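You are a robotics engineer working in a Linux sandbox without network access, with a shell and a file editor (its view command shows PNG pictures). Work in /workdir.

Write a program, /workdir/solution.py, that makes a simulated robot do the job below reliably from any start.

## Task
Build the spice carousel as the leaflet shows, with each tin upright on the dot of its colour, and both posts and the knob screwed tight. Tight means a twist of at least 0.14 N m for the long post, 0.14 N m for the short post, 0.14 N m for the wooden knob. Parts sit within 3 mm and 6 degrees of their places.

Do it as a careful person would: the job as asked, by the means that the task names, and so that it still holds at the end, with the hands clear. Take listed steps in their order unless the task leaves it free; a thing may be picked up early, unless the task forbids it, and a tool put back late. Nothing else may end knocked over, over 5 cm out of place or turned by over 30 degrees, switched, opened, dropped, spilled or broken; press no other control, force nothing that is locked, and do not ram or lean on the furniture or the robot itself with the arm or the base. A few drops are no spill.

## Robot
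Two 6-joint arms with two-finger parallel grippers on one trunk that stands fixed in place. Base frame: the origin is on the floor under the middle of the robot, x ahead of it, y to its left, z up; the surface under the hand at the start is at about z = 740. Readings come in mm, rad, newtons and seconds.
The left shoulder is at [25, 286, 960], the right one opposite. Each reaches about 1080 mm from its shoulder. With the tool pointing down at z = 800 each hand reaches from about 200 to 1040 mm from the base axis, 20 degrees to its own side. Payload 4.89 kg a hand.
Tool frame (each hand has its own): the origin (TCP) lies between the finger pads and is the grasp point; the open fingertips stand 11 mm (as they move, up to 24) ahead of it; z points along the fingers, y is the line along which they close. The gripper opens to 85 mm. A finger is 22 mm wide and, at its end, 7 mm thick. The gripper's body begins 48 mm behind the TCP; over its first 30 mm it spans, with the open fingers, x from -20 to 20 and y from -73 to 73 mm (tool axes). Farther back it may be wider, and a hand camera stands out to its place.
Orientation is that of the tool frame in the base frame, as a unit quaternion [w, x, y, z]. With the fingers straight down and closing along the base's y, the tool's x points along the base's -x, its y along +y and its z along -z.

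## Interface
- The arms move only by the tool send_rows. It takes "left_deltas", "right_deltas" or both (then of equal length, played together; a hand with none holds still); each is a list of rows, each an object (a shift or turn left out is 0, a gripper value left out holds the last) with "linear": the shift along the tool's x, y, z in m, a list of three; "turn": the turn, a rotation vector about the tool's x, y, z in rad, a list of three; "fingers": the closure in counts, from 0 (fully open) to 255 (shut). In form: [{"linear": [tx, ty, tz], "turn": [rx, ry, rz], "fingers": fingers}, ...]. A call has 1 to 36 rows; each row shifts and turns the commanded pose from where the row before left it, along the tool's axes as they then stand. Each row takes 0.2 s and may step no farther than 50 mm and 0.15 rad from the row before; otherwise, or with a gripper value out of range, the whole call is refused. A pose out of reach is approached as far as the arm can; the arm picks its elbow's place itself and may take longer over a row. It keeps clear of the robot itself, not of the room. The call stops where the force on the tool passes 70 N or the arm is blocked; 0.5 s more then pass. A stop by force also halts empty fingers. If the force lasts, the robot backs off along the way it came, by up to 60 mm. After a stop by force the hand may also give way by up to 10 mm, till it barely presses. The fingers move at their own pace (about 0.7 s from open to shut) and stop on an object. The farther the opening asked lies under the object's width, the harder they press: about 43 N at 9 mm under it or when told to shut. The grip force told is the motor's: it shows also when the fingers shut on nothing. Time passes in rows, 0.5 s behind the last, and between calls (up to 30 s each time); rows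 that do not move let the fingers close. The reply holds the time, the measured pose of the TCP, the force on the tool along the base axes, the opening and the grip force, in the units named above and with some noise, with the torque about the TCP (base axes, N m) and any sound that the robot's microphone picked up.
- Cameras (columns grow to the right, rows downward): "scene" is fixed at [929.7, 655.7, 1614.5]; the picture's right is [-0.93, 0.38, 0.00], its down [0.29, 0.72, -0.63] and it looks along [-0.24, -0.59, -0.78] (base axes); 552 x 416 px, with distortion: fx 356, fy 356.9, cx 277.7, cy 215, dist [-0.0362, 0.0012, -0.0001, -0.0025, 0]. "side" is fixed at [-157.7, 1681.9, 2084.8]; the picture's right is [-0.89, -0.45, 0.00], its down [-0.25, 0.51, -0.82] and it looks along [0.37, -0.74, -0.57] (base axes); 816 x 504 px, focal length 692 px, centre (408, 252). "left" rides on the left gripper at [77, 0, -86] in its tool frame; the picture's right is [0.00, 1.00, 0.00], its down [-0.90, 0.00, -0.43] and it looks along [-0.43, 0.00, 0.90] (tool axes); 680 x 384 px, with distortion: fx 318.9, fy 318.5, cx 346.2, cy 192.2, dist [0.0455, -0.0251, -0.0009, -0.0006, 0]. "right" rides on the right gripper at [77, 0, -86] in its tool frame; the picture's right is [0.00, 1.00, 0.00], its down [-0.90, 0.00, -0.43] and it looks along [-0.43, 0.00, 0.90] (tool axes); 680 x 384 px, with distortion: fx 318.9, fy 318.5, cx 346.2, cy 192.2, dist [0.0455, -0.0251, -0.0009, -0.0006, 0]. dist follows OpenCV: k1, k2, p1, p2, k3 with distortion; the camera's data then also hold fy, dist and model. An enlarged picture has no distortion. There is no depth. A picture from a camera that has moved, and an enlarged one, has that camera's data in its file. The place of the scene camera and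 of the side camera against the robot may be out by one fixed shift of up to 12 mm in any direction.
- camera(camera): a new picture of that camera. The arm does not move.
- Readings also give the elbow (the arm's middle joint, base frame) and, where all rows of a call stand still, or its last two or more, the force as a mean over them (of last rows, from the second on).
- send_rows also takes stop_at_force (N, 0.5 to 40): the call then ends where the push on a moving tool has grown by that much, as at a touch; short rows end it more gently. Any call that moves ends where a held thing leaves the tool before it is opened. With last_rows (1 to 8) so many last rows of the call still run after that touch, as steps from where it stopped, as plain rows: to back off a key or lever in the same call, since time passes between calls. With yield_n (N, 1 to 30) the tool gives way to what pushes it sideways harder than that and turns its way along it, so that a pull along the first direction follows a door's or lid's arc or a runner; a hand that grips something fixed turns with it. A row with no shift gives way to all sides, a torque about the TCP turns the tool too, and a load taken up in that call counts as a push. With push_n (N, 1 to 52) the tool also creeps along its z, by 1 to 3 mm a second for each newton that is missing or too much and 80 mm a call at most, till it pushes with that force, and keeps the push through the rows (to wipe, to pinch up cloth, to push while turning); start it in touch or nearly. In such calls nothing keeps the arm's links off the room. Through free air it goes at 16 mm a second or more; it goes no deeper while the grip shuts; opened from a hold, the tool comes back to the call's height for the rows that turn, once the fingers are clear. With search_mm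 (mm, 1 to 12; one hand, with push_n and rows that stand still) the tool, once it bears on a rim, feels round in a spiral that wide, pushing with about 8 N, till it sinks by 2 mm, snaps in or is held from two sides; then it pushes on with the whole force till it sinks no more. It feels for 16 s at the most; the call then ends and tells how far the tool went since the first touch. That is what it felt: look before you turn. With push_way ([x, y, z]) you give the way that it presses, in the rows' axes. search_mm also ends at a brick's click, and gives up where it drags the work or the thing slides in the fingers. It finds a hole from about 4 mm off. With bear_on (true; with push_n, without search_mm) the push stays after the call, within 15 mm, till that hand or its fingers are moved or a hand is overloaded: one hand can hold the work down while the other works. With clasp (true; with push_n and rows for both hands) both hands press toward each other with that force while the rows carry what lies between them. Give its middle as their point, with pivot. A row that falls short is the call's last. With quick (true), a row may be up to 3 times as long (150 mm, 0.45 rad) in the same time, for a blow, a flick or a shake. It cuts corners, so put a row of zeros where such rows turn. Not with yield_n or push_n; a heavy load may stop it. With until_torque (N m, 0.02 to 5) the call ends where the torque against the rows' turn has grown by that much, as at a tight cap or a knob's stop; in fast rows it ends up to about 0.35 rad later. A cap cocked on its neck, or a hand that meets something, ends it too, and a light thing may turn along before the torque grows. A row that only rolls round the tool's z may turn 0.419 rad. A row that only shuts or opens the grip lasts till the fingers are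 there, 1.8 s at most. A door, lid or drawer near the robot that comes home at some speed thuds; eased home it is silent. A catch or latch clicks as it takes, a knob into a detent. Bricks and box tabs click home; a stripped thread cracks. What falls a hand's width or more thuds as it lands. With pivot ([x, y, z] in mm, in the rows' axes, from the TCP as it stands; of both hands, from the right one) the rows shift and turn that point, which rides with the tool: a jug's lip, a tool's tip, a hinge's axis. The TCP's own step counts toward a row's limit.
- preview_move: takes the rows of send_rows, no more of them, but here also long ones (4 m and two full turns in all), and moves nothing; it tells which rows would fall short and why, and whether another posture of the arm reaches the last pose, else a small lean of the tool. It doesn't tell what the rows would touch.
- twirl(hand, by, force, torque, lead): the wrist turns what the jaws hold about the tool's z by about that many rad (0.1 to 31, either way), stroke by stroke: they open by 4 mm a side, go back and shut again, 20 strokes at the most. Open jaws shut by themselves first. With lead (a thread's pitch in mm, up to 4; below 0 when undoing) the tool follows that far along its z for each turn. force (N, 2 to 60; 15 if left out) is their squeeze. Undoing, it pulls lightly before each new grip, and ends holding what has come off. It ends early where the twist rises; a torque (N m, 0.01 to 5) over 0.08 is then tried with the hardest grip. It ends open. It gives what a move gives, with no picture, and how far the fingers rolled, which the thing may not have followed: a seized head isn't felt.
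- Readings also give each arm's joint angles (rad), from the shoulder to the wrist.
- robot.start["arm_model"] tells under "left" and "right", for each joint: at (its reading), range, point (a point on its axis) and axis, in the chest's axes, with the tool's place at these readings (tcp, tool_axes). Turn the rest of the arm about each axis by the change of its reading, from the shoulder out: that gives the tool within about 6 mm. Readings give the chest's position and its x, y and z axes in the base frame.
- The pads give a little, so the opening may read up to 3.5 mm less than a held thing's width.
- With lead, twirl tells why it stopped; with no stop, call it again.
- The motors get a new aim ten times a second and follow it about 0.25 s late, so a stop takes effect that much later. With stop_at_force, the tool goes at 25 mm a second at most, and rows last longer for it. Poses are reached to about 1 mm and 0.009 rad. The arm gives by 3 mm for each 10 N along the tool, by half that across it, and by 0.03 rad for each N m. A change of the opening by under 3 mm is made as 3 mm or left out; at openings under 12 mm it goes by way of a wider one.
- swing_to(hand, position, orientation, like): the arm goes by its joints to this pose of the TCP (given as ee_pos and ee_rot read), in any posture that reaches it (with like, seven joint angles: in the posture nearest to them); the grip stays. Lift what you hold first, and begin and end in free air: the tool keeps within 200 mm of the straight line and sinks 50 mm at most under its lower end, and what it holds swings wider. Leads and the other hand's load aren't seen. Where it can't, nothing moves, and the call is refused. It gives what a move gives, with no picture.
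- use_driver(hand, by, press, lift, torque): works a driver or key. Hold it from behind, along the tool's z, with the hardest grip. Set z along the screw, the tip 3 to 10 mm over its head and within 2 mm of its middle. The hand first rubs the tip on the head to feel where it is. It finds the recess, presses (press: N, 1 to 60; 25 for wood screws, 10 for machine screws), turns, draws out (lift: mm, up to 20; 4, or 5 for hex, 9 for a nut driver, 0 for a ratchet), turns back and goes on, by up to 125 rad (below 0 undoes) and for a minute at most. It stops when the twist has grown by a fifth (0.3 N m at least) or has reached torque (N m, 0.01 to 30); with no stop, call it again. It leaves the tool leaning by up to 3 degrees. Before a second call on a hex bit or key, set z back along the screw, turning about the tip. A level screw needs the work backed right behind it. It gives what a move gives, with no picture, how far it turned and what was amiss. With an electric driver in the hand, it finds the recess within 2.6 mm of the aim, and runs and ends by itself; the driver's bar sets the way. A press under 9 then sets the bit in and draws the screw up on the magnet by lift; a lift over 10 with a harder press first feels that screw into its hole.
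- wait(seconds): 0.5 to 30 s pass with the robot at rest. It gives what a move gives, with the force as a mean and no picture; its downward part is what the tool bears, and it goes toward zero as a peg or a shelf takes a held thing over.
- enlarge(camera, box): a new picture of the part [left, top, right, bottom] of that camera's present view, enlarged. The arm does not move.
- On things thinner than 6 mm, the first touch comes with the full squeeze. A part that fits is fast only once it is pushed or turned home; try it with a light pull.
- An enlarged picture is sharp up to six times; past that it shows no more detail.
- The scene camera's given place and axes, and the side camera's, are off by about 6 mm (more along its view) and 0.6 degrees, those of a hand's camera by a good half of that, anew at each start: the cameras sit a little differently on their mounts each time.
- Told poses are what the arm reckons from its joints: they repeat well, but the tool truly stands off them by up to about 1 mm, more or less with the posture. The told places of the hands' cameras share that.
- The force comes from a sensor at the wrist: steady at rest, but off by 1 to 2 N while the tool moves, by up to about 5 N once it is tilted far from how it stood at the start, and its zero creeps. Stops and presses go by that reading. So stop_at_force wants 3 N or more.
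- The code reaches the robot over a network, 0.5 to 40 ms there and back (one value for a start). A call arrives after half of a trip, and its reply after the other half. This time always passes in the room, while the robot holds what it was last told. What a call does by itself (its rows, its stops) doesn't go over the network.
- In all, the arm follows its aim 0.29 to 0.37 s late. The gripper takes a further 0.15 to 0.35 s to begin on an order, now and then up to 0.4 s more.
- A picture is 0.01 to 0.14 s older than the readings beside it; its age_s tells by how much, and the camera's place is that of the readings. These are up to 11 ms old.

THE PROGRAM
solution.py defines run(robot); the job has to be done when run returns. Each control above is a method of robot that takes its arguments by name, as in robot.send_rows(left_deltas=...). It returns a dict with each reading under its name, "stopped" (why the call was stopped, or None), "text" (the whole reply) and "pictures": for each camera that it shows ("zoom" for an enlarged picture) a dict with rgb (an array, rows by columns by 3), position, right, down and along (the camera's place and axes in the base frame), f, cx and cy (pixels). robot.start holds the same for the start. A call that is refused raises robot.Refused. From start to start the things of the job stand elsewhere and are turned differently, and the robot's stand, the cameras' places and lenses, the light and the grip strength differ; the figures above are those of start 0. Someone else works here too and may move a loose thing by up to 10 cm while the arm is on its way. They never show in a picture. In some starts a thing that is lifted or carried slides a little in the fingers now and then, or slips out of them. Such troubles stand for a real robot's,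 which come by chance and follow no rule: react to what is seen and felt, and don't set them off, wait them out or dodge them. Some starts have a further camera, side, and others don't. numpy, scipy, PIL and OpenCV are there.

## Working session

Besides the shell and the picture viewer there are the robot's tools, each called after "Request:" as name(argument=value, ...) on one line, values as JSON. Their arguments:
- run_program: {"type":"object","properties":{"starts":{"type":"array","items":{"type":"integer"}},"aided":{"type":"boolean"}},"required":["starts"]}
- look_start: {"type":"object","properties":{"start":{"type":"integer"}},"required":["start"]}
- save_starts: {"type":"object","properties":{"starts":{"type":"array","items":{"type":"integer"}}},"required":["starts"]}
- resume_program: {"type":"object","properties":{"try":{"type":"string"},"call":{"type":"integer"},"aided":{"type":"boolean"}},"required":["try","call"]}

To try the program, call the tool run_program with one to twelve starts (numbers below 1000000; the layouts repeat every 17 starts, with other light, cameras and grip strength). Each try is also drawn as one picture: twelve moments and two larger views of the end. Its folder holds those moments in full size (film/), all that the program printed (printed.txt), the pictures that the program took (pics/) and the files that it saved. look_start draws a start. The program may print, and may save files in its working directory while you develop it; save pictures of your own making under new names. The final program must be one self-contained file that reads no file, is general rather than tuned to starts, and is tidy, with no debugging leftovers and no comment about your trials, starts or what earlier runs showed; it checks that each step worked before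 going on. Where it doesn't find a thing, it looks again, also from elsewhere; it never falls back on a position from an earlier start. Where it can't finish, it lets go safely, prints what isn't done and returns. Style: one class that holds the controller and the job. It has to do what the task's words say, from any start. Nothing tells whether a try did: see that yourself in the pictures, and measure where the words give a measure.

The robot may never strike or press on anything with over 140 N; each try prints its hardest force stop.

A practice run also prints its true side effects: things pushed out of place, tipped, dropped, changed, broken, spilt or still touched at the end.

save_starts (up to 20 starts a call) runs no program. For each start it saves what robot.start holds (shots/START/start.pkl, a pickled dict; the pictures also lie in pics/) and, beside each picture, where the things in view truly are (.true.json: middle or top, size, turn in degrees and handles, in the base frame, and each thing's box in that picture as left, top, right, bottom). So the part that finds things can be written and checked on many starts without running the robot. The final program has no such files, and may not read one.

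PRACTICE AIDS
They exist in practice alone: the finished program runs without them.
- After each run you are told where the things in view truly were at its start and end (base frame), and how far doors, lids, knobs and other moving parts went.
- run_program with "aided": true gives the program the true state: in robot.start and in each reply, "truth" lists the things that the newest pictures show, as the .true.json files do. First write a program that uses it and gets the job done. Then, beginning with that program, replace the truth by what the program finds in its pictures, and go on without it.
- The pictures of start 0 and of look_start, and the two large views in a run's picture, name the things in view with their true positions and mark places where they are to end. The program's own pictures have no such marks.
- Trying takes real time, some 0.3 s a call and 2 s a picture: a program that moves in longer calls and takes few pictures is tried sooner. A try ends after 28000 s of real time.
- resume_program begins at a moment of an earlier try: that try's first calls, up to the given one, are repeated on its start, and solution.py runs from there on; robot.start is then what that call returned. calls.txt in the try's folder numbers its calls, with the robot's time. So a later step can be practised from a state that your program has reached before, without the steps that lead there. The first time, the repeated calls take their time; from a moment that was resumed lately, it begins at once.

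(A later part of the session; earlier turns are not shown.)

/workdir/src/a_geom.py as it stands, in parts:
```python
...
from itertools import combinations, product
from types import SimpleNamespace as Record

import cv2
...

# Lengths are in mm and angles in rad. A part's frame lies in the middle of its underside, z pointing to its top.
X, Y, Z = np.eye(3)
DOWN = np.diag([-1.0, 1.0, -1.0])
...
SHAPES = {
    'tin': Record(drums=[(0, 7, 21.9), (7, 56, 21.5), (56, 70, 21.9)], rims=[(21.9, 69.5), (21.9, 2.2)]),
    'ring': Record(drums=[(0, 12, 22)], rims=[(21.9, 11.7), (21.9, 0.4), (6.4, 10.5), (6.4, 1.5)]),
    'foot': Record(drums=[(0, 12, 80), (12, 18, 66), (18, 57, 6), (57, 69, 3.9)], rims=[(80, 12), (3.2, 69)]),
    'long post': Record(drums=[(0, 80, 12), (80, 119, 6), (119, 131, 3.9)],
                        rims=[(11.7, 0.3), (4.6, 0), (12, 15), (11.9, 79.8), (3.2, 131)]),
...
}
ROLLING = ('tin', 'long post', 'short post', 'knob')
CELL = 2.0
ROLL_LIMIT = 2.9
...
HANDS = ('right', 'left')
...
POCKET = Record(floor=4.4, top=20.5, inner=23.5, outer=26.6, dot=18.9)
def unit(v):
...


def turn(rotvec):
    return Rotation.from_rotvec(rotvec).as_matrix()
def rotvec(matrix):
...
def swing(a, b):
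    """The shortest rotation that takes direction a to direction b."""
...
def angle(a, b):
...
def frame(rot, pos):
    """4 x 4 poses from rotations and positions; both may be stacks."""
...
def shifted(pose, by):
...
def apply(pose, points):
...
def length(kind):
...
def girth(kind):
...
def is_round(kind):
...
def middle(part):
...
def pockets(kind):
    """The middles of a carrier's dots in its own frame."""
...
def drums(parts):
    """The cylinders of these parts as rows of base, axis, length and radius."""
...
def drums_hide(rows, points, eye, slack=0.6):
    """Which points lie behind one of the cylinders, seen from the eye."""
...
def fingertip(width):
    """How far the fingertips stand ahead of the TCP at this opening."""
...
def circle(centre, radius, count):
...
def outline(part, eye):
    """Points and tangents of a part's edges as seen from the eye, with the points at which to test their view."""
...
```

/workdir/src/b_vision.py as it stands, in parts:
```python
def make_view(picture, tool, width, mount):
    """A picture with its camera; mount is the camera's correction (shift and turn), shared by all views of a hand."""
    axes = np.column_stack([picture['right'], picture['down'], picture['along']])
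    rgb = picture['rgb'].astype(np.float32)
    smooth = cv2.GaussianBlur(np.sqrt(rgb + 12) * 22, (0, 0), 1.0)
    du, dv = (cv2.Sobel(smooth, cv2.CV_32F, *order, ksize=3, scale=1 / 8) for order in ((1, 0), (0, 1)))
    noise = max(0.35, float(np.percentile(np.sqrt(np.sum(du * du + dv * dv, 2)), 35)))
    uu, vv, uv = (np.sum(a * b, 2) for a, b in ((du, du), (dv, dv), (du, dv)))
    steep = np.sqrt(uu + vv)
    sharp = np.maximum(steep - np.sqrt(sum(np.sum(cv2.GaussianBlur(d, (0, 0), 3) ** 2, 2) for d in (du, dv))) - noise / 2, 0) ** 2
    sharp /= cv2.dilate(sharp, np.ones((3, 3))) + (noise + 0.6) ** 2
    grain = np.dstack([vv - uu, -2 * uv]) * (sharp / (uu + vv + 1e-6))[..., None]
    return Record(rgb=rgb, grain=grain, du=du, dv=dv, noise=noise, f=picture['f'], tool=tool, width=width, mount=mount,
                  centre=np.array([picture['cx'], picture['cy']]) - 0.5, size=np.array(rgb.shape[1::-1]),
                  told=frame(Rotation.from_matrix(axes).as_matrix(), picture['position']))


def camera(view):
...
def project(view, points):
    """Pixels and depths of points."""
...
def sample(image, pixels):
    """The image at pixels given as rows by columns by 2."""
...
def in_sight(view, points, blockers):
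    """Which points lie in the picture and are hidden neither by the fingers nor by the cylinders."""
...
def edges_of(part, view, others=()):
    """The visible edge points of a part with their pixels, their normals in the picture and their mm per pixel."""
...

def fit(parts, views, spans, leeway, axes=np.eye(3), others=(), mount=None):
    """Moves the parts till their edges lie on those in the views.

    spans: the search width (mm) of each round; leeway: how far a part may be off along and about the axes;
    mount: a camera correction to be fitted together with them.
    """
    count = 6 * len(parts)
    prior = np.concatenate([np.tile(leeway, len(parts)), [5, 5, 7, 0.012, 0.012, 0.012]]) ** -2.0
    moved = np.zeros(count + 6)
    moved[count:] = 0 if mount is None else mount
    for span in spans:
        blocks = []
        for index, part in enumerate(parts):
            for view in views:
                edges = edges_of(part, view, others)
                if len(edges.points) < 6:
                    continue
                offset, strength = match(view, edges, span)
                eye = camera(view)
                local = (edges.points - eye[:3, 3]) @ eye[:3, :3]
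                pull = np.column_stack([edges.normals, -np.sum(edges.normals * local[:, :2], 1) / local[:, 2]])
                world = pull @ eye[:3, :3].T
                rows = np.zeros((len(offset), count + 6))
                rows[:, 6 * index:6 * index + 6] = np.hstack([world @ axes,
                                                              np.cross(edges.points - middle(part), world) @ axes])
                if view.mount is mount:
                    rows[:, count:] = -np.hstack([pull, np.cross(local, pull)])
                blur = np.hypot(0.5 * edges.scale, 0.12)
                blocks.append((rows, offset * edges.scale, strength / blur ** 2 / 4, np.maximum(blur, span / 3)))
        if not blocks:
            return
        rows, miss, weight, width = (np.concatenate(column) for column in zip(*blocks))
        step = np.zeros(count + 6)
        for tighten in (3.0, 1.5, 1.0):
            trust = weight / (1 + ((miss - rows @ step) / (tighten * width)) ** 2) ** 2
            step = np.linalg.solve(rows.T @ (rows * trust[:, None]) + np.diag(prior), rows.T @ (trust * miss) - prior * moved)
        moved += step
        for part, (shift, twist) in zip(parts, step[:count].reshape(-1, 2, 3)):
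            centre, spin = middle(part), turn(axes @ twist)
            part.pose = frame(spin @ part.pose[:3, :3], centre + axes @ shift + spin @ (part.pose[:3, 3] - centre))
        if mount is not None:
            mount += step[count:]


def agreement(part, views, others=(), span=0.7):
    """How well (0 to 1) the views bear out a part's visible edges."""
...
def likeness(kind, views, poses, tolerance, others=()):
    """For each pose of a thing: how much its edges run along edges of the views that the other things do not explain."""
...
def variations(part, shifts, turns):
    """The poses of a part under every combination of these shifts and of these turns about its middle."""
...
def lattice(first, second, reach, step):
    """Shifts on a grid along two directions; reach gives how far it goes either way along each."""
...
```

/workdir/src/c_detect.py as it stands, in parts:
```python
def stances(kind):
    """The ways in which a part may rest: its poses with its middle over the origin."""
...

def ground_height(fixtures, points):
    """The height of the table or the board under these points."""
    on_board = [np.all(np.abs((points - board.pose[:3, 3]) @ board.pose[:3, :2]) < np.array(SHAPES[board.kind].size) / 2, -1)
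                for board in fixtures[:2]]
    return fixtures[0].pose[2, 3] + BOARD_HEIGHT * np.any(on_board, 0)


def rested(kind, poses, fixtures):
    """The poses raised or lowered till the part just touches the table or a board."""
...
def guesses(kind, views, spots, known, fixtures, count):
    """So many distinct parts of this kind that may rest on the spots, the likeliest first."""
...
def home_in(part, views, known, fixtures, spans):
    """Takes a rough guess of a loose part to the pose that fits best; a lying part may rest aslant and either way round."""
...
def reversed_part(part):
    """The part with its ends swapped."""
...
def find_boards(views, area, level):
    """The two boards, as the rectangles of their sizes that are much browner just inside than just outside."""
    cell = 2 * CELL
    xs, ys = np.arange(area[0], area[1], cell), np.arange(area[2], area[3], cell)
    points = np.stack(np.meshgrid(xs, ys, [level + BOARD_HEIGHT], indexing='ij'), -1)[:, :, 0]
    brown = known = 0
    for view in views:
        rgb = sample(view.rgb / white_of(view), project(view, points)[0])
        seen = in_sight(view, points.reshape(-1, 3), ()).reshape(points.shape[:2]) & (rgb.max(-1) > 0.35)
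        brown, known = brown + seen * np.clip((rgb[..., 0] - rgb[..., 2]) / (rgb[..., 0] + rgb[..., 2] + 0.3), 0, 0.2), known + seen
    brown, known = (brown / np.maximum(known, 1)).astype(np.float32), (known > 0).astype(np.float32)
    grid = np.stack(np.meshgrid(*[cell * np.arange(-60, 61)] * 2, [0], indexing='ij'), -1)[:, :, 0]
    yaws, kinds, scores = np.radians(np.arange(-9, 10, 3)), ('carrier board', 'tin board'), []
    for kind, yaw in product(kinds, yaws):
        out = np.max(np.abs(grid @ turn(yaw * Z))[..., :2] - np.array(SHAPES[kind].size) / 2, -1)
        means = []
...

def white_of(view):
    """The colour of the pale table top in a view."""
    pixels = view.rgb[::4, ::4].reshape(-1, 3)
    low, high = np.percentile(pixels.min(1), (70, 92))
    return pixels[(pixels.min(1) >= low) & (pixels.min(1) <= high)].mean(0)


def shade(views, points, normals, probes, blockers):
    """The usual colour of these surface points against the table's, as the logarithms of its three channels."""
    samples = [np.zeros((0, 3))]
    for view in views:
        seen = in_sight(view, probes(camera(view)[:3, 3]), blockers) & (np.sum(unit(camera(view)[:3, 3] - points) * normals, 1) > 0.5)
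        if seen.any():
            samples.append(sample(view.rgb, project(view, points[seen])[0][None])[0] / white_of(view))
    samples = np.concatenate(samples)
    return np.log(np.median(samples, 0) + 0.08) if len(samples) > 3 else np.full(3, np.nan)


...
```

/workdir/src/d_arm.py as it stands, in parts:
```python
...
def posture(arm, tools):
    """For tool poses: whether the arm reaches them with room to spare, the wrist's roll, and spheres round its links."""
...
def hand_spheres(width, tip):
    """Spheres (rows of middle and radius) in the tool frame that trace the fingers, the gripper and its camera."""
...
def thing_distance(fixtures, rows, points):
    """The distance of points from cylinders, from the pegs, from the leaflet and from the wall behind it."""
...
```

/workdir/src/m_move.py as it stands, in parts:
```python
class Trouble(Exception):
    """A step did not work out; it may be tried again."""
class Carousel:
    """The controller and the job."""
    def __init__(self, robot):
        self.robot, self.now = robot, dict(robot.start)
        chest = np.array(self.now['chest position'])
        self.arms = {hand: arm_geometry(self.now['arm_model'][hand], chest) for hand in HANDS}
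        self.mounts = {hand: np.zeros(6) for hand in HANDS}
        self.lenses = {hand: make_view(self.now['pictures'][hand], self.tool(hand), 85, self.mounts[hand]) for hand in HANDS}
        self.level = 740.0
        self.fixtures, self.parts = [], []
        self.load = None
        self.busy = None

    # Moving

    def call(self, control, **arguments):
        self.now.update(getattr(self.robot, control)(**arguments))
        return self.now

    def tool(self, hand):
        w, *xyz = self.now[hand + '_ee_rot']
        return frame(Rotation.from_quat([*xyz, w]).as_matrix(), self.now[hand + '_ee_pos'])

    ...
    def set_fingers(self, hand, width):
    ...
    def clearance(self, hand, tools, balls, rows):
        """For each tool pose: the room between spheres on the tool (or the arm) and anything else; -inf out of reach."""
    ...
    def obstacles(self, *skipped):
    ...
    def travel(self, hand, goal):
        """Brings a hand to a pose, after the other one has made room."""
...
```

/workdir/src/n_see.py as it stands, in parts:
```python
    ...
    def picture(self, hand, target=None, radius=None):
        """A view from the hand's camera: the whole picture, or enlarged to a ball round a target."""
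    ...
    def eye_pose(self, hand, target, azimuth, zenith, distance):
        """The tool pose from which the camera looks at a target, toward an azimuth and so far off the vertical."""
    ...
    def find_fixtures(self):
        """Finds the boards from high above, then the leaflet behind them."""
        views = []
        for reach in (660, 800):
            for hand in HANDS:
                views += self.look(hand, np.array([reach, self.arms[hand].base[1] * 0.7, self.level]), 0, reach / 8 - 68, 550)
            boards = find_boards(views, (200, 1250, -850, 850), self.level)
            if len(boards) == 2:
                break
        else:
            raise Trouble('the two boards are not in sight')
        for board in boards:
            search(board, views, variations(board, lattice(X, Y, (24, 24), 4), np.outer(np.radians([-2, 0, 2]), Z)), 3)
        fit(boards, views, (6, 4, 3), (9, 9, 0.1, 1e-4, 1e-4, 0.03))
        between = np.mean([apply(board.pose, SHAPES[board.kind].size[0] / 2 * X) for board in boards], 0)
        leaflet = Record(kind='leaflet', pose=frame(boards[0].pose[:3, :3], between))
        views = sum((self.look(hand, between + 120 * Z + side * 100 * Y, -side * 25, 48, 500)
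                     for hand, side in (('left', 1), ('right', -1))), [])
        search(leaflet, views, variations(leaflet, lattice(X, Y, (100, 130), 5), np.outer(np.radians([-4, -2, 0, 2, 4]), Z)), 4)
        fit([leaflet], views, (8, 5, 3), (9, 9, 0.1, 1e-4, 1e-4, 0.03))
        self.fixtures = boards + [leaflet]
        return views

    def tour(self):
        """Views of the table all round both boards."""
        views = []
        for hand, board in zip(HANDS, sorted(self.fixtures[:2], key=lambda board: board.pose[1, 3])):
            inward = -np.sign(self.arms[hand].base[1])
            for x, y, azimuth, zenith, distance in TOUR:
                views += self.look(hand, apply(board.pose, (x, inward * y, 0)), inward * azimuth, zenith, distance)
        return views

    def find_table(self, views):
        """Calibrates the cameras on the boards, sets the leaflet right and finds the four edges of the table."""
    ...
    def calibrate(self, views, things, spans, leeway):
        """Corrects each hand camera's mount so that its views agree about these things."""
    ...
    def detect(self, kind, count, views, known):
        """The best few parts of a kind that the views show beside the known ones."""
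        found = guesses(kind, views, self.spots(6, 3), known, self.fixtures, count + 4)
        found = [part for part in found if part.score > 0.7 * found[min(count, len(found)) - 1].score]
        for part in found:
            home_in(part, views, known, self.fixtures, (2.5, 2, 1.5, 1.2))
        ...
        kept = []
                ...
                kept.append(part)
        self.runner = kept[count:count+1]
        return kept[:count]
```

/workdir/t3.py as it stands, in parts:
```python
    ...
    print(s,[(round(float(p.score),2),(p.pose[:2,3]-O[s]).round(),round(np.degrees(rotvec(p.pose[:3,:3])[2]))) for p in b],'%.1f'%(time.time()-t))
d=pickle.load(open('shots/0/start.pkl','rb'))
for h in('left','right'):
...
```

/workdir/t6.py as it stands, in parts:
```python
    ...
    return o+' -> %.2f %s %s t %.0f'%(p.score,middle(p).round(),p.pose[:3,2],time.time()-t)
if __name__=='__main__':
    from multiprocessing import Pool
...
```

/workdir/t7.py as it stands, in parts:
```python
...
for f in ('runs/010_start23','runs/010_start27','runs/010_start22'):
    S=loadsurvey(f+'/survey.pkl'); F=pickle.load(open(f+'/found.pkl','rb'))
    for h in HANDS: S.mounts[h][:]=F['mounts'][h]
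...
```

```bash
cd /workdir; python - <<'E'
s=open('src/a_geom.py').read()
s=s.replace("ROLLING = ","""# The tins' colours against the table's.
TINTS = {'white': (1.0, 1.04, 1.12), 'red': (0.84, 0.31, 0.33), 'yellow': (1.03, 0.9, 0.29), 'green': (0.31, 0.6, 0.37),
         'blue': (0.3, 0.47, 0.88), 'orange': (0.99, 0.56, 0.25), 'purple': (0.48, 0.34, 0.73), 'beige': (0.9, 0.84, 0.74),
         'pink': (1.01, 0.67, 0.85), 'teal': (0.25, 0.62, 0.7), 'brown': (0.55, 0.43, 0.36), 'grey': (0.63, 0.66, 0.75)}
# What there is, in the order in which it is looked for.
STOCK = {'large carrier': 1, 'small carrier': 1, 'foot': 1, 'tin': 12, 'ring': 2, 'long post': 1, 'knob': 1, 'short post': 1}
# The leaflet's steps: the part, the part whose axis it shares or whose dot it stands on, and its seat's height above that.
STEPS = [('ring', 'foot', 18), ('large carrier', 'foot', 30), ('long post', 'large carrier', 27),
         *((colour, 'large carrier', 4.4) for colour in ('white', 'purple', 'orange', 'blue', 'green', 'yellow', 'red')),
         ('ring', 'large carrier', 107), ('small carrier', 'large carrier', 119), ('short post', 'small carrier', 27),
         *((colour, 'small carrier', 4.4) for colour in ('beige', 'grey', 'brown', 'teal', 'pink')),
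         ('knob', 'small carrier', 87)]
# How a part is held: its width, the heights on its axis that the fingers may aim at, how far their tips may go past
# that, how far they may lean against the axis as it is fitted, and how far above its seat it first meets something.
HOLDS = {
    'tin': Record(width=43.8, heights=(55, 45, 35), bites=(13, 8), lean=30, entry=17),
    'ring': Record(width=44, heights=(6,), bites=(3.5, 1), lean=15, entry=51),
    'large carrier': Record(width=30, heights=(18,), bites=(9, 5), lean=15, entry=39),
    'small carrier': Record(width=30, heights=(18,), bites=(9, 5, 2), lean=15, entry=39),
    'long post': Record(width=24, heights=(72, 55), bites=(8, 3), lean=0, entry=12),
    'short post': Record(width=24, heights=(45, 35), bites=(10, 6, 3, 0), lean=0, entry=12),
    'knob': Record(width=37.2, heights=(24,), bites=(8, 4, 0), lean=0, entry=12),
}
SCREWED = ('long post', 'short post', 'knob')
ROLLING = """)
open('src/a_geom.py','w').write(s)

s=open('src/b_vision.py').read()
s=s.replace("others=(), mount=None):","others=(), mount=None, joined=False):")
s=s.replace("""    mount: a camera correction to be fitted together with them.
    \"\"\"
    count = 6 * len(parts)
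    prior = np.concatenate([np.tile(leeway, len(parts)),""","""    mount: a camera correction to be fitted together with them; joined: they move as one body.
    \"\"\"
    slots = [0 if joined else index for index in range(len(parts))]
    count = 6 * (slots[-1] + 1)
    prior = np.concatenate([np.tile(leeway, count // 6),""")
s=s.replace("""        blocks = []
        for index, part in enumerate(parts):""","""        blocks, centres = [], [middle(part) for part in parts]
        for slot, part in zip(slots, parts):""")
s=s.replace("""                rows[:, 6 * index:6 * index + 6] = np.hstack([world @ axes,
                                                              np.cross(edges.points - middle(part), world) @ axes])""","""                rows[:, 6 * slot:6 * slot + 6] = np.hstack([world @ axes, np.cross(edges.points - centres[slot], world) @ axes])""")
s=s.replace("""        for part, (shift, twist) in zip(parts, step[:count].reshape(-1, 2, 3)):
            centre, spin = middle(part), turn(axes @ twist)
""","""        for slot, part in zip(slots, parts):
            shift, twist = step[6 * slot:6 * slot + 6].reshape(2, 3)
            centre, spin = centres[slot], turn(axes @ twist)
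""")
open('src/b_vision.py','w').write(s)

s=open('src/c_detect.py').read()
a=s.index('def shade(')
s=s[:a]+'''def shade(views, points, normals, blockers):
    """The usual colour of these surface points against the table's."""
    samples = [np.zeros((0, 3))]
    for view in views:
        seen = in_sight(view, points, blockers) & (np.sum(unit(camera(view)[:3, 3] - points) * normals, 1) > 0.7)
        if seen.any():
            samples.append(sample(view.rgb, project(view, points[seen])[0][None])[0] / view.white)
    samples = np.concatenate(samples)
    return np.median(samples, 0) if len(samples) > 3 else np.full(3, np.nan)


def tin_shade(tin, views, others):
    """The colour of a tin where it faces upward, clear of its label."""
    rim = circle(0, 1, 16)[0]
    points = apply(tin.pose, np.vstack([22 * rim + 11 * Z, 22 * rim + 59 * Z, 12 * rim, 12 * rim + 70 * Z]))
    normals = np.vstack([rim, rim, 0 * rim - Z, 0 * rim + Z]) @ tin.pose[:3, :3].T
    up = normals[:, 2] > 0.6
    return shade(views, points[up], normals[up], drums(other for other in others if other is not tin))


def colour_gap(seen, colour):
    """How unlike a shade is to one of the tins' colours; brightness counts for little."""
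    ratio = np.log((seen + 0.08) / (np.array(TINTS[colour]) + 0.08))
    return np.nan_to_num(np.linalg.norm(ratio - 0.5 * ratio.mean()), nan=0.5)


def dot_gaps(carrier, tins, views):
    """For each pocket of a carrier: how unlike its dot, or the top of the tin in it, is to the colour that belongs there."""
    gaps, filled = [], [tin.name for tin in tins]
    for colour, centre in zip(SHAPES[carrier.kind].colours, apply(carrier.pose, pockets(carrier.kind))):
        points = circle(centre + length('tin') * (colour in filled) * Z, 8, 8)[0]
        gaps.append(colour_gap(shade(views, points, Z, drums(tins)), colour))
    return np.array(gaps)


def carry(parts, move):
    for part in parts:
        part.pose = move @ part.pose


def about(pose, by):
    """The move that turns things by an angle about the z axis of a pose."""
    return pose @ frame(turn(by * Z), 0 * Z) @ np.linalg.inv(pose)


def match_dots(carrier, tins, views):
    """Turns a carrier with its tins by whole pockets till the colours are where the views show them."""
    count, gaps = len(pockets(carrier.kind)), []
    move = about(carrier.pose, 2 * np.pi / count)
    for _ in range(count):
        gaps.append(np.sum(dot_gaps(carrier, tins, views)))
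        carry([carrier, *tins], move)
    carry([carrier, *tins], np.linalg.matrix_power(move, int(np.argmin(gaps))))
'''
a=s.index('def white_of'); b=s.index('def shade(')
s=s[:a]+s[b:]
s=s.replace("view.rgb / white_of(view)","view.rgb / view.white")
open('src/c_detect.py','w').write(s)
s=open('src/b_vision.py').read()
s=s.replace("    return Record(rgb=rgb, grain=grain,","""    pixels = rgb[::4, ::4].reshape(-1, 3)
    low, high = np.percentile(pixels.min(1), (70, 92))
    white = pixels[(pixels.min(1) >= low) & (pixels.min(1) <= high)].mean(0)
    return Record(rgb=rgb, white=white, grain=grain,""")
open('src/b_vision.py','w').write(s)

s=open('src/n_see.py').read()
s=s.replace("        self.runner = kept[count:count+1]\n        return kept[:count]\n","        return [part for part in kept[:count] if part.score > 0.35]\n")
s=s.replace("""        self.fixtures = boards + [leaflet]
        return views
""","""        self.fixtures = boards + [leaflet]
""")
s=s.replace('''    def tour(self):
        """Views of the table all round both boards."""
        views = []
''','''    def tour(self):
        """Views of the table all round both boards; each tour takes them from other sides."""
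        views, aside = [], (0, 35, -35)[self.tours % 3]
        self.tours += 1
''').replace("inward * azimuth, zenith, distance)","inward * azimuth + aside, zenith, distance)")
s+='''
    def survey(self):
        """Finds everything anew: the carousel as far as it is built, and all loose parts."""
        if not self.fixtures:
            self.find_fixtures()
        views = self.tour()
        if len(self.fixtures) == 3:
            self.find_table(views)
        known = list(self.built)
        if known:
            widest = max(known, key=lambda part: girth(part.kind))
            turns = np.outer([0] if is_round(widest.kind) else np.arange(-0.45, 0.45, 0.1), Z)
            poses = variations(widest, lattice(X, Y, (120, 120), 4), turns)
            carry(known, poses[np.argmax(likeness(widest.kind, views, poses, 2.5))] @ np.linalg.inv(widest.pose))
            for mate in known:
                if mate is widest or not is_round(mate.kind):
                    self.measure_mate(mate, views, (3, 2, 1.2))
        for kind, count in STOCK.items():
            missing = count - sum(part.kind == kind for part in known)
            found = self.detect(kind, missing, views, known) if missing else []
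            for part in found:
                part.name, part.seen_by = kind, None
                if not is_round(kind):
                    match_dots(part, [], views)
            if kind == 'tin' and found:
                self.calibrate(views, known + found, (2, 1.5, 1.2, 1), (2, 2, 1, 0.02, 0.02, 0.05)) if not self.built else None
                colours = [colour for colour in TINTS if all(part.name != colour for part in known)]
                shades = [tin_shade(tin, views, known + found) for tin in found]
                gaps = np.array([[colour_gap(seen, colour) for colour in colours] for seen in shades])
                for tin, colour in zip(*linear_sum_assignment(gaps)):
                    found[tin].name = colours[colour]
            known += found
        self.parts = known

    def viewpoints(self, hand, part):
        """Two tool poses from which the camera sees much of a part, and from well apart."""
        distance = 150 + girth(part.kind) + length(part.kind) / 3
        poses = np.array([self.eye_pose(hand, middle(part), azimuth, zenith, distance + extra) for azimuth, zenith, extra
                          in product(np.arange(12) * np.pi / 6, np.radians((26, 42, 55)), (0, 70))])
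        poses = poses[self.clearance(hand, poses, self.body(hand), self.obstacles()) > 22]
        if len(poses) < 2:
            raise Trouble(f'the {hand} hand cannot look at the {part.kind}')
        lens = np.linalg.inv(self.lenses[hand].tool) @ self.lenses[hand].told
        eyes, worth = apply(poses, lens[:3, 3]), []
        for pose, eye in zip(poses, eyes):
            probes = outline(part, eye)[2]
            probes = probes[~drums_hide(drums([part]), probes, eye)]
            worth.append(1 - drums_hide(self.obstacles(part), probes, eye).mean() - np.linalg.norm(eye - middle(part)) / 700
                         - 0.3 * angle(pose[:3, 2], -Z))
        rolls = posture(self.arms[hand], np.concatenate([poses, [self.tool(hand)]])).roll
        rays = eyes - middle(part)
        pairs = (np.add.outer(worth, worth) + 1.5 * np.minimum(angle(rays[:, None], rays), 0.75)
                 - 0.04 * (np.abs(np.subtract.outer(rolls[:-1], rolls[:-1])) + np.abs(rolls[:-1] - rolls[-1])[:, None]))
        return poses[list(np.unravel_index(pairs.argmax(), pairs.shape))]

    def close_views(self, hand, part):
        """Whole and enlarged views of a part from two sides."""
        if self.width(hand) < 80:
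            self.set_fingers(hand, 85)
        whole, near = [], []
        for pose in self.viewpoints(hand, part):
            self.travel(hand, pose)
            whole.append(self.picture(hand))
            near.append(self.picture(hand, middle(part), np.hypot(girth(part.kind), length(part.kind) / 2) + 15))
            near[-1].white = whole[-1].white
        return whole, near

    def inspect(self, hand, part):
        """Measures a loose part from close by, and makes sure that its neighbours are where they were."""
        whole, near = self.close_views(hand, part)
        others = [other for other in self.parts if other is not part]
        spans = (2, 1.5, 1, 0.7, 0.5)
        spots = self.spots(5, 3)
        spots = spots[np.linalg.norm((spots - middle(part))[:, :2], axis=1) < 25]
        tries = [Record(kind=part.kind, pose=part.pose)]
        fit(tries, near, (3, *spans), (3, 3, 2, 0.05, 0.05, 0.05), others=others)
        tries[0].score = agreement(tries[0], near, others, spans[-1])
        if part.kind in ROLLING and (part.pose[2, 2] < 0.8 or tries[0].score < 0.4):
            for guess in guesses(part.kind, near, spots, others, self.fixtures, 2):
                home_in(guess, near, others, self.fixtures, spans)
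                tries.append(guess)
        best = max(tries, key=lambda attempt: attempt.score)
        self.note('inspect', part=part, best=best, near=near, whole=whole, others=others)
        if best.score < 0.25 or part.kind == 'tin' and colour_gap(tin_shade(best, near, others), part.name) > 0.5:
            raise Trouble(f'the {title(part.name)} is not where it was seen')
        part.pose, part.seen_by, part.views = best.pose, hand, near
        if part.kind == 'tin' and lid_lead(part, near, others) < (-0.5 if abs(part.pose[2, 2]) > 0.8 else 0):
            part.pose = reversed_part(part).pose
        if abs(part.pose[2, 2]) > 0.999:
            part.pose = levelled(part)
        for other in others:
            if other.kind not in SCREWED and other not in self.built and np.linalg.norm(middle(other) - middle(part)) < 160:
                if sum(len(edges_of(other, view, self.parts).points) for view in whole) > 80:
                    if agreement(other, whole, self.parts, 2.5) < 0.25:
                        raise Trouble(f'the {title(other.name)} has been moved')

    def measure_mate(self, mate, views, spans, leeway=3):
        """Measures the foot or a carrier, and moves all that is built along with it."""
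        tins = [part for part in self.built if part.kind == 'tin' and part.mate is mate]
        if not is_round(mate.kind):
            poses = variations(mate, 0 * Z, np.outer(np.arange(-0.62, 0.62, 0.02), Z))
            around = [part for part in self.parts if part is not mate and part.kind not in ('foot', 'large carrier')]
            move = poses[np.argmax(likeness(mate.kind, views, poses, 2, around))] @ np.linalg.inv(mate.pose)
            carry([mate, *tins], move)
            match_dots(mate, tins, views)
        body = [mate] + [part for part in self.built if part.mate is mate and part.kind != 'tin']
        before = mate.pose
        fit(body, views, spans, (leeway, leeway, leeway / 2, 1e-4, 1e-4, 0.05), others=self.parts, joined=True)
        carry(tins, mate.pose @ np.linalg.inv(before))
        for part in self.built:
            if part not in body + tins:
                part.pose = shifted(part.pose, (mate.pose - before)[:3, 3])
        return agreement(mate, views, self.parts, spans[-1])
'''
open('src/n_see.py','w').write(s)

s=open('src/c_detect.py').read()
s+='''

def levelled(part):
    """A part's pose with its axis set vertical."""
    axis = part.pose[:3, 2]
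    return variations(part, 0 * Z, rotvec(swing(axis, np.sign(axis[2]) * Z)))[0]


def lid_lead(tin, views, others):
    return 0


def title(name):
    return name + ' tin' if name in TINTS else name
'''
open('src/c_detect.py','w').write(s)

s=open('src/m_move.py').read()
s=s.replace("""        self.fixtures, self.parts = [], []
""","""        self.fixtures, self.parts, self.built = [], [], []
        self.tours = 0
""")
s=s.replace("    # Moving\n","    def note(self, what, **data):\n        pass\n\n    # Moving\n")
open('src/m_move.py','w').write(s)

s=open('src/a_geom.py').read()
s=s.replace("from types import SimpleNamespace as Record\n","")
s=s.replace("""# Lengths are in mm""",'''
class Record:
    """A bundle of named values."""

    def __init__(self, **values):
        self.__dict__.update(values)


# Lengths are in mm''')
open('src/a_geom.py','w').write(s)
E
cat > src/o_plan.py <<'E'

    # Planning

    def best_spin(self, hand, part, pose, grip, lift, openings, rows):
        """The best tool pose and opening for a grip turned about the axis of a part that rests at this pose."""
        width = HOLDS[part.kind].width
        if abs(pose[2, 2]) < 0.999:
            side = unit(np.cross(Z, pose[:3, 2]))
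            pose = frame(np.column_stack([np.cross(side, pose[:3, 2]), side, pose[:3, 2]]), pose[:3, 3])
        tools = pose @ frame(turn(np.outer(np.arange(40) * np.pi / 20, Z)), 0 * Z) @ grip
        tools = tools[(tools[:, 2, 2] < -0.2) & (np.abs(tools[:, 2, 1]) < 0.35)]
        best = Record(cost=np.inf)
        if not len(tools):
            return best
        paths = shifted(tools[:, None], np.outer(np.linspace(0, lift, int(lift / 14) + 2), Z))
        arm = posture(self.arms[hand], paths)
        reached = np.all(arm.reached & (np.abs(arm.roll) < ROLL_LIMIT - 0.2), axis=1)
        tools, paths = tools[reached], paths[reached]
        strain = (0.15 * np.abs(arm.roll[reached, 0]) + np.clip(1 - arm.spare[reached].min(1, initial=99) / 25, 0, 1)
                  + 1.5 * angle(tools[:, :3, 2], -Z) ** 2 + 5 * np.abs(tools[:, 2, 1]))
        for opening in openings if len(tools) else ():
            balls = hand_spheres(opening, fingertip(width))
            room = self.clearance(hand, paths.reshape(-1, 4, 4), balls, rows).reshape(len(tools), -1).min(1)
            costs = np.where(room > 1.5, strain + 12 / np.clip(room, 1, 25) + 12 / (opening - width), np.inf)
            if costs.min() < best.cost:
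                best = Record(cost=costs.min(), tool=tools[costs.argmin()], opening=opening, room=room[costs.argmin()])
        return best

    def taking(self, hand, part, grip):
        """How a hand takes a part where it rests."""
        width = HOLDS[part.kind].width
        bare = [row for row in drums([part]) if row[7] == POCKET.outer or row[7] < 7 or row[7] > 50]
        rows = np.vstack([self.obstacles(part), *bare])
        return self.best_spin(hand, part, part.pose, grip, 35, [width + gap for gap in (18, 11, 6)], rows)

    def leaving(self, hand, part, grip, goal, lift, opening=None):
        """How a hand sets a part down at a goal and lets go."""
        width = HOLDS[part.kind].width
        openings = [width + gap for gap in (14, 8)] if is_round(part.kind) else [opening or width + 6]
        return self.best_spin(hand, part, goal, grip, lift, openings, self.obstacles(part))

    def rests(self, part, finishers):
        """Free level spots near a part from which one of the given hands can take it straight from above."""
        radius, spots = girth(part.kind), self.spots(20, girth(part.kind) + 60)
        around = ground_height(self.fixtures, spots[:, None] + circle(0, radius + 12, 12)[0])
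        room = thing_distance(self.fixtures, self.obstacles(part), spots + 12 * Z) - radius
        foot = next(other for other in self.parts if other.kind == 'foot')
        free = np.all(np.abs(around - spots[:, 2:]) < 1, axis=1) & (np.linalg.norm((spots - middle(foot))[:, :2], axis=1) > radius + 150)
        tools = frame(DOWN, spots + (length(part.kind) + 150) * Z)
        free &= np.any([posture(self.arms[hand], tools).spare > 15 for hand in finishers], axis=0) & (room > 25)
        costs = np.linalg.norm((spots - middle(part))[:, :2], axis=1) / 400 + np.clip(60 - room, 0, None) / 15
        chosen = []
        for index in sorted(np.flatnonzero(free), key=costs.__getitem__):
            if len(chosen) < 8 and all(np.linalg.norm(spots[index] - other) > 70 for _, other in chosen):
                chosen.append((costs[index], spots[index]))
        return chosen

    def plan(self, part, seat):
        """The next move of a part: to its seat if a hand can do that, else upright to a free spot, else laid down there."""
        hold, options = HOLDS[part.kind], grips(part.kind)
        lift = hold.entry + 14
        fitting = {(hand, index): self.leaving(hand, part, grip.pose, seat, lift).cost for hand in HANDS
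                   for index, grip in enumerate(options) if abs(grip.lean) <= hold.lean and grip.first}
        if np.isinf(min(fitting.values())):
            raise Trouble(f'no hand can bring the {title(part.name)} to its place')
        ease = {hand: min(cost + options[index].cost for (one, index), cost in fitting.items() if one == hand) for hand in HANDS}
        rests = self.rests(part, [hand for hand in HANDS if ease[hand] < min(ease.values()) + 1.5])
        best = Record(cost=np.inf)
        for grip, hand in product(options, HANDS):
            if grip.cost + 3 > best.cost:
                break
            take = self.taking(hand, part, grip.pose)
            goals = [(0, seat, lift)] if abs(grip.lean) <= hold.lean else []
            goals += [(5 + cost, frame(np.eye(3), spot), 30) for cost, spot in rests]
            if part.kind in ROLLING:
                goals += [(14 + cost, rested(part.kind, shifted(stances(part.kind)[1:], spot), self.fixtures)[way], 30)
                          for cost, spot in rests[:2] for way in ()]
            for extra, goal, height in goals:
                cost = grip.cost + take.cost + extra + 0.5 * (hand != part.seen_by)
                if cost + 1.3 < best.cost:
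                    cost += self.leaving(hand, part, grip.pose, goal, height).cost
                    if cost < best.cost:
                        best = Record(cost=cost, hand=hand, take=take, goal=goal, direct=goal is seat, lift=height, grip=grip)
        if np.isinf(best.cost):
            raise Trouble(f'no hand can take the {title(part.name)} where it is')
        return best
E
cat >> src/d_arm.py <<'E'


@lru_cache(None)
def grips(kind):
    """The ways of holding a part, as tool poses in its frame, the best first."""
    hold, options = HOLDS[kind], []
    leans = (0, 15, 30, 45, 60, 72, 90, 120, 135) if kind in ROLLING else (0, 15)
    for lean, (i, height), (j, bite) in product(leans, enumerate(hold.heights), enumerate(hold.bites)):
        for sign in (1, -1) if lean else (1,):
            rot = turn(np.radians(sign * lean) * Y) @ DOWN
            pose = frame(rot, height * Z + (bite - fingertip(hold.width)) * rot[:, 2])
            if lean > 30 or i == 0:
                cost = min(lean, 45) / 30 + 0.4 * abs(i - (lean > 30)) + 0.5 * j
                options.append(Record(pose=pose, lean=sign * lean, cost=cost, first=j == 0, name=(sign * lean, height, bite)))
    return sorted(options, key=lambda grip: grip.cost)
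E
cat > t8.py <<'E'
from dev import *
import sys,time
START=pickle.load(open('shots/0/start.pkl','rb'))
def ctrl(f):
    F=pickle.load(open(f+'/found.pkl','rb'))
    c=Carousel(Record(start=START)); c.fixtures=F['fixtures']; c.parts=F['parts']
    for p in c.parts:
        p.name=p.name.split()[0] if p.kind=='tin' else p.kind; p.seen_by=None
        if abs(p.pose[2,2])>.998: p.pose=levelled(p)
    return c
def one(f):
    s=int(f.split('start')[1].split('/')[0])%17; c=ctrl(f); t=time.time(); out='%d:'%s
    foot=[p for p in c.parts if p.kind=='foot'][0]; c.built=[foot]
    for name,mate,h in STEPS:
        m=[p for p in c.built if p.kind==mate][0]; p=[p for p in c.parts if p.name==name and p not in c.built][0]
        seat=m.pose@frame(np.eye(3),pockets(mate)[SHAPES[mate].colours.index(name)] if name in TINTS else h*Z); out+=' '+name[:7]
        for k in range(3):
            try: pl=c.plan(p,seat)
            except Exception as e: out+='[%s]'%e; break
            if pl.cost>5.5 or not pl.direct: out+='(%s%s %.0f r%.0f)'%(pl.hand[0],pl.grip.name,pl.cost,pl.take.room)
            p.pose=pl.goal
            if pl.direct: break
        p.pose=seat; c.built.append(p)
    return out.replace(', ',',')+' t %.0f'%(time.time()-t)
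if __name__=='__main__':
    from multiprocessing import Pool
    cv2.setNumThreads(1)
    for o in Pool(2).imap(one,sys.argv[1:]): print(o,flush=True)
E
export OMP_NUM_THREADS=1 OPENBLAS_NUM_THREADS=1; python t8.py runs/009_* runs/010_*
```

```text
multiprocessing.pool.RemoteTraceback: 
"""
Traceback (most recent call last):
  File "/workdir/t8.py", line 15, in one
    m=[p for p in c.built if p.kind==mate][0]; p=[p for p in c.parts if p.name==name and p not in c.built][0]
                                                                                         ^^^^^^^^^^^^^^^^
ValueError: The truth value of an array with more than one element is ambiguous. Use a.any() or a.all()
"""

The above exception was the direct cause of the following exception:

Traceback (most recent call last):
  File "/workdir/t8.py", line 28, in <module>
    for o in Pool(2).imap(one,sys.argv[1:]): print(o,flush=True)
             ~~~~~~~~~~~~^^^^^^^^^^^^^^^^^^
ValueError: The truth value of an array with more than one element is ambiguous. Use a.any() or a.all()
```

```bash
cd /workdir; sed -i "s/c.fixtures=F\['fixtures'\]; c.parts=F\['parts'\]/c.fixtures=[Record(**vars(p)) for p in F['fixtures']]; c.parts=[Record(**vars(p)) for p in F['parts']]/" t8.py; export OMP_NUM_THREADS=1 OPENBLAS_NUM_THREADS=1; python t8.py runs/009_* runs/010_*
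```

```text
2: ring[zero-size array to reduction operation minimum which has no identity] large c[zero-size array to reduction operation minimum which has no identity] long po(r(-15,72,3) 11 r11) white[zero-size array to reduction operation minimum which has no identity] purple[zero-size array to reduction operation minimum which has no identity] orange[zero-size array to reduction operation minimum which has no identity] blue[zero-size array to reduction operation minimum which has no identity] green[zero-size array to reduction operation minimum which has no identity] yellow[zero-size array to reduction operation minimum which has no identity] red[zero-size array to reduction operation minimum which has no identity] ring[zero-size array to reduction operation minimum which has no identity] small c[zero-size array to reduction operation minimum which has no identity] short p[no hand can take the short post where it is] beige[zero-size array to reduction operation minimum which has no identity] grey[zero-size array to reduction operation minimum which has no identity] brown[zero-size array to reduction operation minimum which has no identity] teal[zero-size array to reduction operation minimum which has no identity] pink[zero-size array to reduction operation minimum which has no identity] knob(r(0,24,8) 9 r21) t 6
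4: ring[zero-size array to reduction operation minimum which has no identity] large c[zero-size array to reduction operation minimum which has no identity] long po white[zero-size array to reduction operation minimum which has no identity] purple[zero-size array to reduction operation minimum which has no identity] orange[zero-size array to reduction operation minimum which has no identity] blue[zero-size array to reduction operation minimum which has no identity] green[zero-size array to reduction operation minimum which has no identity] yellow[zero-size array to reduction operation minimum which has no identity] red[zero-size array to reduction operation minimum which has no identity] ring[zero-size array to reduction operation minimum which has no identity] small c[zero-size array to reduction operation minimum which has no identity] short p(r(-60,35,6) 19 r2) beige[zero-size array to reduction operation minimum which has no identity] grey[zero-size array to reduction operation minimum which has no identity] brown[zero-size array to reduction operation minimum which has no identity] teal[zero-size array to reduction operation minimum which has no identity] pink[zero-size array to reduction operation minimum which has no identity] knob t 7
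0: ring[zero-size array to reduction operation minimum which has no identity] large c[zero-size array to reduction operation minimum which has no identity] long po white[zero-size array to reduction operation minimum which has no identity] purple[zero-size array to reduction operation minimum which has no identity] orange[zero-size array to reduction operation minimum which has no identity] blue[zero-size array to reduction operation minimum which has no identity] green[zero-size array to reduction operation minimum which has no identity] yellow[zero-size array to reduction operation minimum which has no identity] red[zero-size array to reduction operation minimum which has no identity] ring[zero-size array to reduction operation minimum which has no identity] small c[zero-size array to reduction operation minimum which has no identity] short p(r(72,35,6) 14 r10) beige[zero-size array to reduction operation minimum which has no identity] grey[zero-size array to reduction operation minimum which has no identity] brown[zero-size array to reduction operation minimum which has no identity] teal[zero-size array to reduction operation minimum which has no identity] pink[zero-size array to reduction operation minimum which has no identity] knob t 8
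1: ring[zero-size array to reduction operation minimum which has no identity] large c[zero-size array to reduction operation minimum which has no identity] long po white[zero-size array to reduction operation minimum which has no identity] purple[zero-size array to reduction operation minimum which has no identity] orange[zero-size array to reduction operation minimum which has no identity] blue[zero-size array to reduction operation minimum which has no identity] green[zero-size array to reduction operation minimum which has no identity] yellow[zero-size array to reduction operation minimum which has no identity] red[zero-size array to reduction operation minimum which has no identity] ring[zero-size array to reduction operation minimum which has no identity] small c[zero-size array to reduction operation minimum which has no identity] short p(r(-60,35,3) 14 r13) beige[zero-size array to reduction operation minimum which has no identity] grey[zero-size array to reduction operation minimum which has no identity] brown[zero-size array to reduction operation minimum which has no identity] teal[zero-size array to reduction operation minimum which has no identity] pink[zero-size array to reduction operation minimum which has no identity] knob(r(-60,24,8) 13 r33) t 9
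5: ring[zero-size array to reduction operation minimum which has no identity] large c[zero-size array to reduction operation minimum which has no identity] long po white[zero-size array to reduction operation minimum which has no identity] purple[zero-size array to reduction operation minimum which has no identity] orange[zero-size array to reduction operation minimum which has no identity] blue[zero-size array to reduction operation minimum which has no identity] green[zero-size array to reduction operation minimum which has no identity] yellow[zero-size array to reduction operation minimum which has no identity] red[zero-size array to reduction operation minimum which has no identity] ring[zero-size array to reduction operation minimum which has no identity] small c[zero-size array to reduction operation minimum which has no identity] short p(r(60,35,3) 14 r9) beige[zero-size array to reduction operation minimum which has no identity] grey[zero-size array to reduction operation minimum which has no identity] brown[zero-size array to reduction operation minimum which has no identity] teal[zero-size array to reduction operation minimum which has no identity] pink[zero-size array to reduction operation minimum which has no identity] knob t 8
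6: ring[zero-size array to reduction operation minimum which has no identity] large c[zero-size array to reduction operation minimum which has no identity] long po white[zero-size array to reduction operation minimum which has no identity] purple[zero-size array to reduction operation minimum which has no identity] orange[zero-size array to reduction operation minimum which has no identity] blue[zero-size array to reduction operation minimum which has no identity] green[zero-size array to reduction operation minimum which has no identity] yellow[zero-size array to reduction operation minimum which has no identity] red[zero-size array to reduction operation minimum which has no identity] ring[zero-size array to reduction operation minimum which has no identity] small c[zero-size array to reduction operation minimum which has no identity] short p(r(60,35,3) 14 r11) beige[zero-size array to reduction operation minimum which has no identity] grey[zero-size array to reduction operation minimum which has no identity] brown[zero-size array to reduction operation minimum which has no identity] teal[zero-size array to reduction operation minimum which has no identity] pink[zero-size array to reduction operation minimum which has no identity] knob t 9
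7: ring[zero-size array to reduction operation minimum which has no identity] large c[zero-size array to reduction operation minimum which has no identity] long po white[zero-size array to reduction operation minimum which has no identity] purple[zero-size array to reduction operation minimum which has no identity] orange[zero-size array to reduction operation minimum which has no identity] blue[zero-size array to reduction operation minimum which has no identity] green[zero-size array to reduction operation minimum which has no identity] yellow[zero-size array to reduction operation minimum which has no identity] red[zero-size array to reduction operation minimum which has no identity] ring[zero-size array to reduction operation minimum which has no identity] small c[zero-size array to reduction operation minimum which has no identity] short p(r(72,35,3) 14 r17) beige[zero-size array to reduction operation minimum which has no identity] grey[zero-size array to reduction operation minimum which has no identity] brown[zero-size array to reduction operation minimum which has no identity] teal[zero-size array to reduction operation minimum which has no identity] pink[zero-size array to reduction operation minimum which has no identity] knob[no hand can take the knob where it is] t 9
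10: ring[zero-size array to reduction operation minimum which has no identity] large c[zero-size array to reduction operation minimum which has no identity] long po white[zero-size array to reduction operation minimum which has no identity] purple[zero-size array to reduction operation minimum which has no identity] orange[zero-size array to reduction operation minimum which has no identity] blue[zero-size array to reduction operation minimum which has no identity] green[zero-size array to reduction operation minimum which has no identity] yellow[zero-size array to reduction operation minimum which has no identity] red[zero-size array to reduction operation minimum which has no identity] ring[zero-size array to reduction operation minimum which has no identity] small c[zero-size array to reduction operation minimum which has no identity] short p(r(-60,35,3) 14 r9) beige[zero-size array to reduction operation minimum which has no identity] grey[zero-size array to reduction operation minimum which has no identity] brown[zero-size array to reduction operation minimum which has no identity] teal[zero-size array to reduction operation minimum which has no identity] pink[zero-size array to reduction operation minimum which has no identity] knob t 8
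12: ring[zero-size array to reduction operation minimum which has no identity] large c[zero-size array to reduction operation minimum which has no identity] long po white[zero-size array to reduction operation minimum which has no identity] purple[zero-size array to reduction operation minimum which has no identity] orange[zero-size array to reduction operation minimum which has no identity] blue[zero-size array to reduction operation minimum which has no identity] green[zero-size array to reduction operation minimum which has no identity] yellow[zero-size array to reduction operation minimum which has no identity] red[zero-size array to reduction operation minimum which has no identity] ring[zero-size array to reduction operation minimum which has no identity] small c[zero-size array to reduction operation minimum which has no identity] short p(r(72,35,6) 14 r11) beige[zero-size array to reduction operation minimum which has no identity] grey[zero-size array to reduction operation minimum which has no identity] brown[zero-size array to reduction operation minimum which has no identity] teal[zero-size array to reduction operation minimum which has no identity] pink[zero-size array to reduction operation minimum which has no identity] knob t 8
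13: ring[zero-size array to reduction operation minimum which has no identity] large c[zero-size array to reduction operation minimum which has no identity] long po white[zero-size array to reduction operation minimum which has no identity] purple[zero-size array to reduction operation minimum which has no identity] orange[zero-size array to reduction operation minimum which has no identity] blue[zero-size array to reduction operation minimum which has no identity] green[zero-size array to reduction operation minimum which has no identity] yellow[zero-size array to reduction operation minimum which has no identity] red[zero-size array to reduction operation minimum which has no identity] ring[zero-size array to reduction operation minimum which has no identity] small c[zero-size array to reduction operation minimum which has no identity] short p[no hand can take the short post where it is] beige[zero-size array to reduction operation minimum which has no identity] grey[zero-size array to reduction operation minimum which has no identity] brown[zero-size array to reduction operation minimum which has no identity] teal[zero-size array to reduction operation minimum which has no identity] pink[zero-size array to reduction operation minimum which has no identity] knob t 6
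14: ring[zero-size array to reduction operation minimum which has no identity] large c[zero-size array to reduction operation minimum which has no identity] long po white[zero-size array to reduction operation minimum which has no identity] purple[zero-size array to reduction operation minimum which has no identity] orange[zero-size array to reduction operation minimum which has no identity] blue[zero-size array to reduction operation minimum which has no identity] green[zero-size array to reduction operation minimum which has no identity] yellow[zero-size array to reduction operation minimum which has no identity] red[zero-size array to reduction operation minimum which has no identity] ring[zero-size array to reduction operation minimum which has no identity] small c[zero-size array to reduction operation minimum which has no identity] short p(r(-60,35,6) 13 r13) beige[zero-size array to reduction operation minimum which has no identity] grey[zero-size array to reduction operation minimum which has no identity] brown[zero-size array to reduction operation minimum which has no identity] teal[zero-size array to reduction operation minimum which has no identity] pink[zero-size array to reduction operation minimum which has no identity] knob(r(0,24,8) 8 r27) t 11
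15: ring[zero-size array to reduction operation minimum which has no identity] large c[zero-size array to reduction operation minimum which has no identity] long po(r(-30,72,8) 11 r15) white[zero-size array to reduction operation minimum which has no identity] purple[zero-size array to reduction operation minimum which has no identity] orange[zero-size array to reduction operation minimum which has no identity] blue[zero-size array to reduction operation minimum which has no identity] green[zero-size array to reduction operation minimum which has no identity] yellow[zero-size array to reduction operation minimum which has no identity] red[zero-size array to reduction operation minimum which has no identity] ring[zero-size array to reduction operation minimum which has no identity] small c[zero-size array to reduction operation minimum which has no identity] short p[no hand can take the short post where it is] beige[zero-size array to reduction operation minimum which has no identity] grey[zero-size array to reduction operation minimum which has no identity] brown[zero-size array to reduction operation minimum which has no identity] teal[zero-size array to reduction operation minimum which has no identity] pink[zero-size array to reduction operation minimum which has no identity] knob(r(-15,24,8) 10 r12) t 7
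16: ring[zero-size array to reduction operation minimum which has no identity] large c[zero-size array to reduction operation minimum which has no identity] long po white[zero-size array to reduction operation minimum which has no identity] purple[zero-size array to reduction operation minimum which has no identity] orange[zero-size array to reduction operation minimum which has no identity] blue[zero-size array to reduction operation minimum which has no identity] green[zero-size array to reduction operation minimum which has no identity] yellow[zero-size array to reduction operation minimum which has no identity] red[zero-size array to reduction operation minimum which has no identity] ring[zero-size array to reduction operation minimum which has no identity] small c[zero-size array to reduction operation minimum which has no identity] short p(r(-45,45,0) 18 r4) beige[zero-size array to reduction operation minimum which has no identity] grey[zero-size array to reduction operation minimum which has no identity] brown[zero-size array to reduction operation minimum which has no identity] teal[zero-size array to reduction operation minimum which has no identity] pink[zero-size array to reduction operation minimum which has no identity] knob t 9
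```

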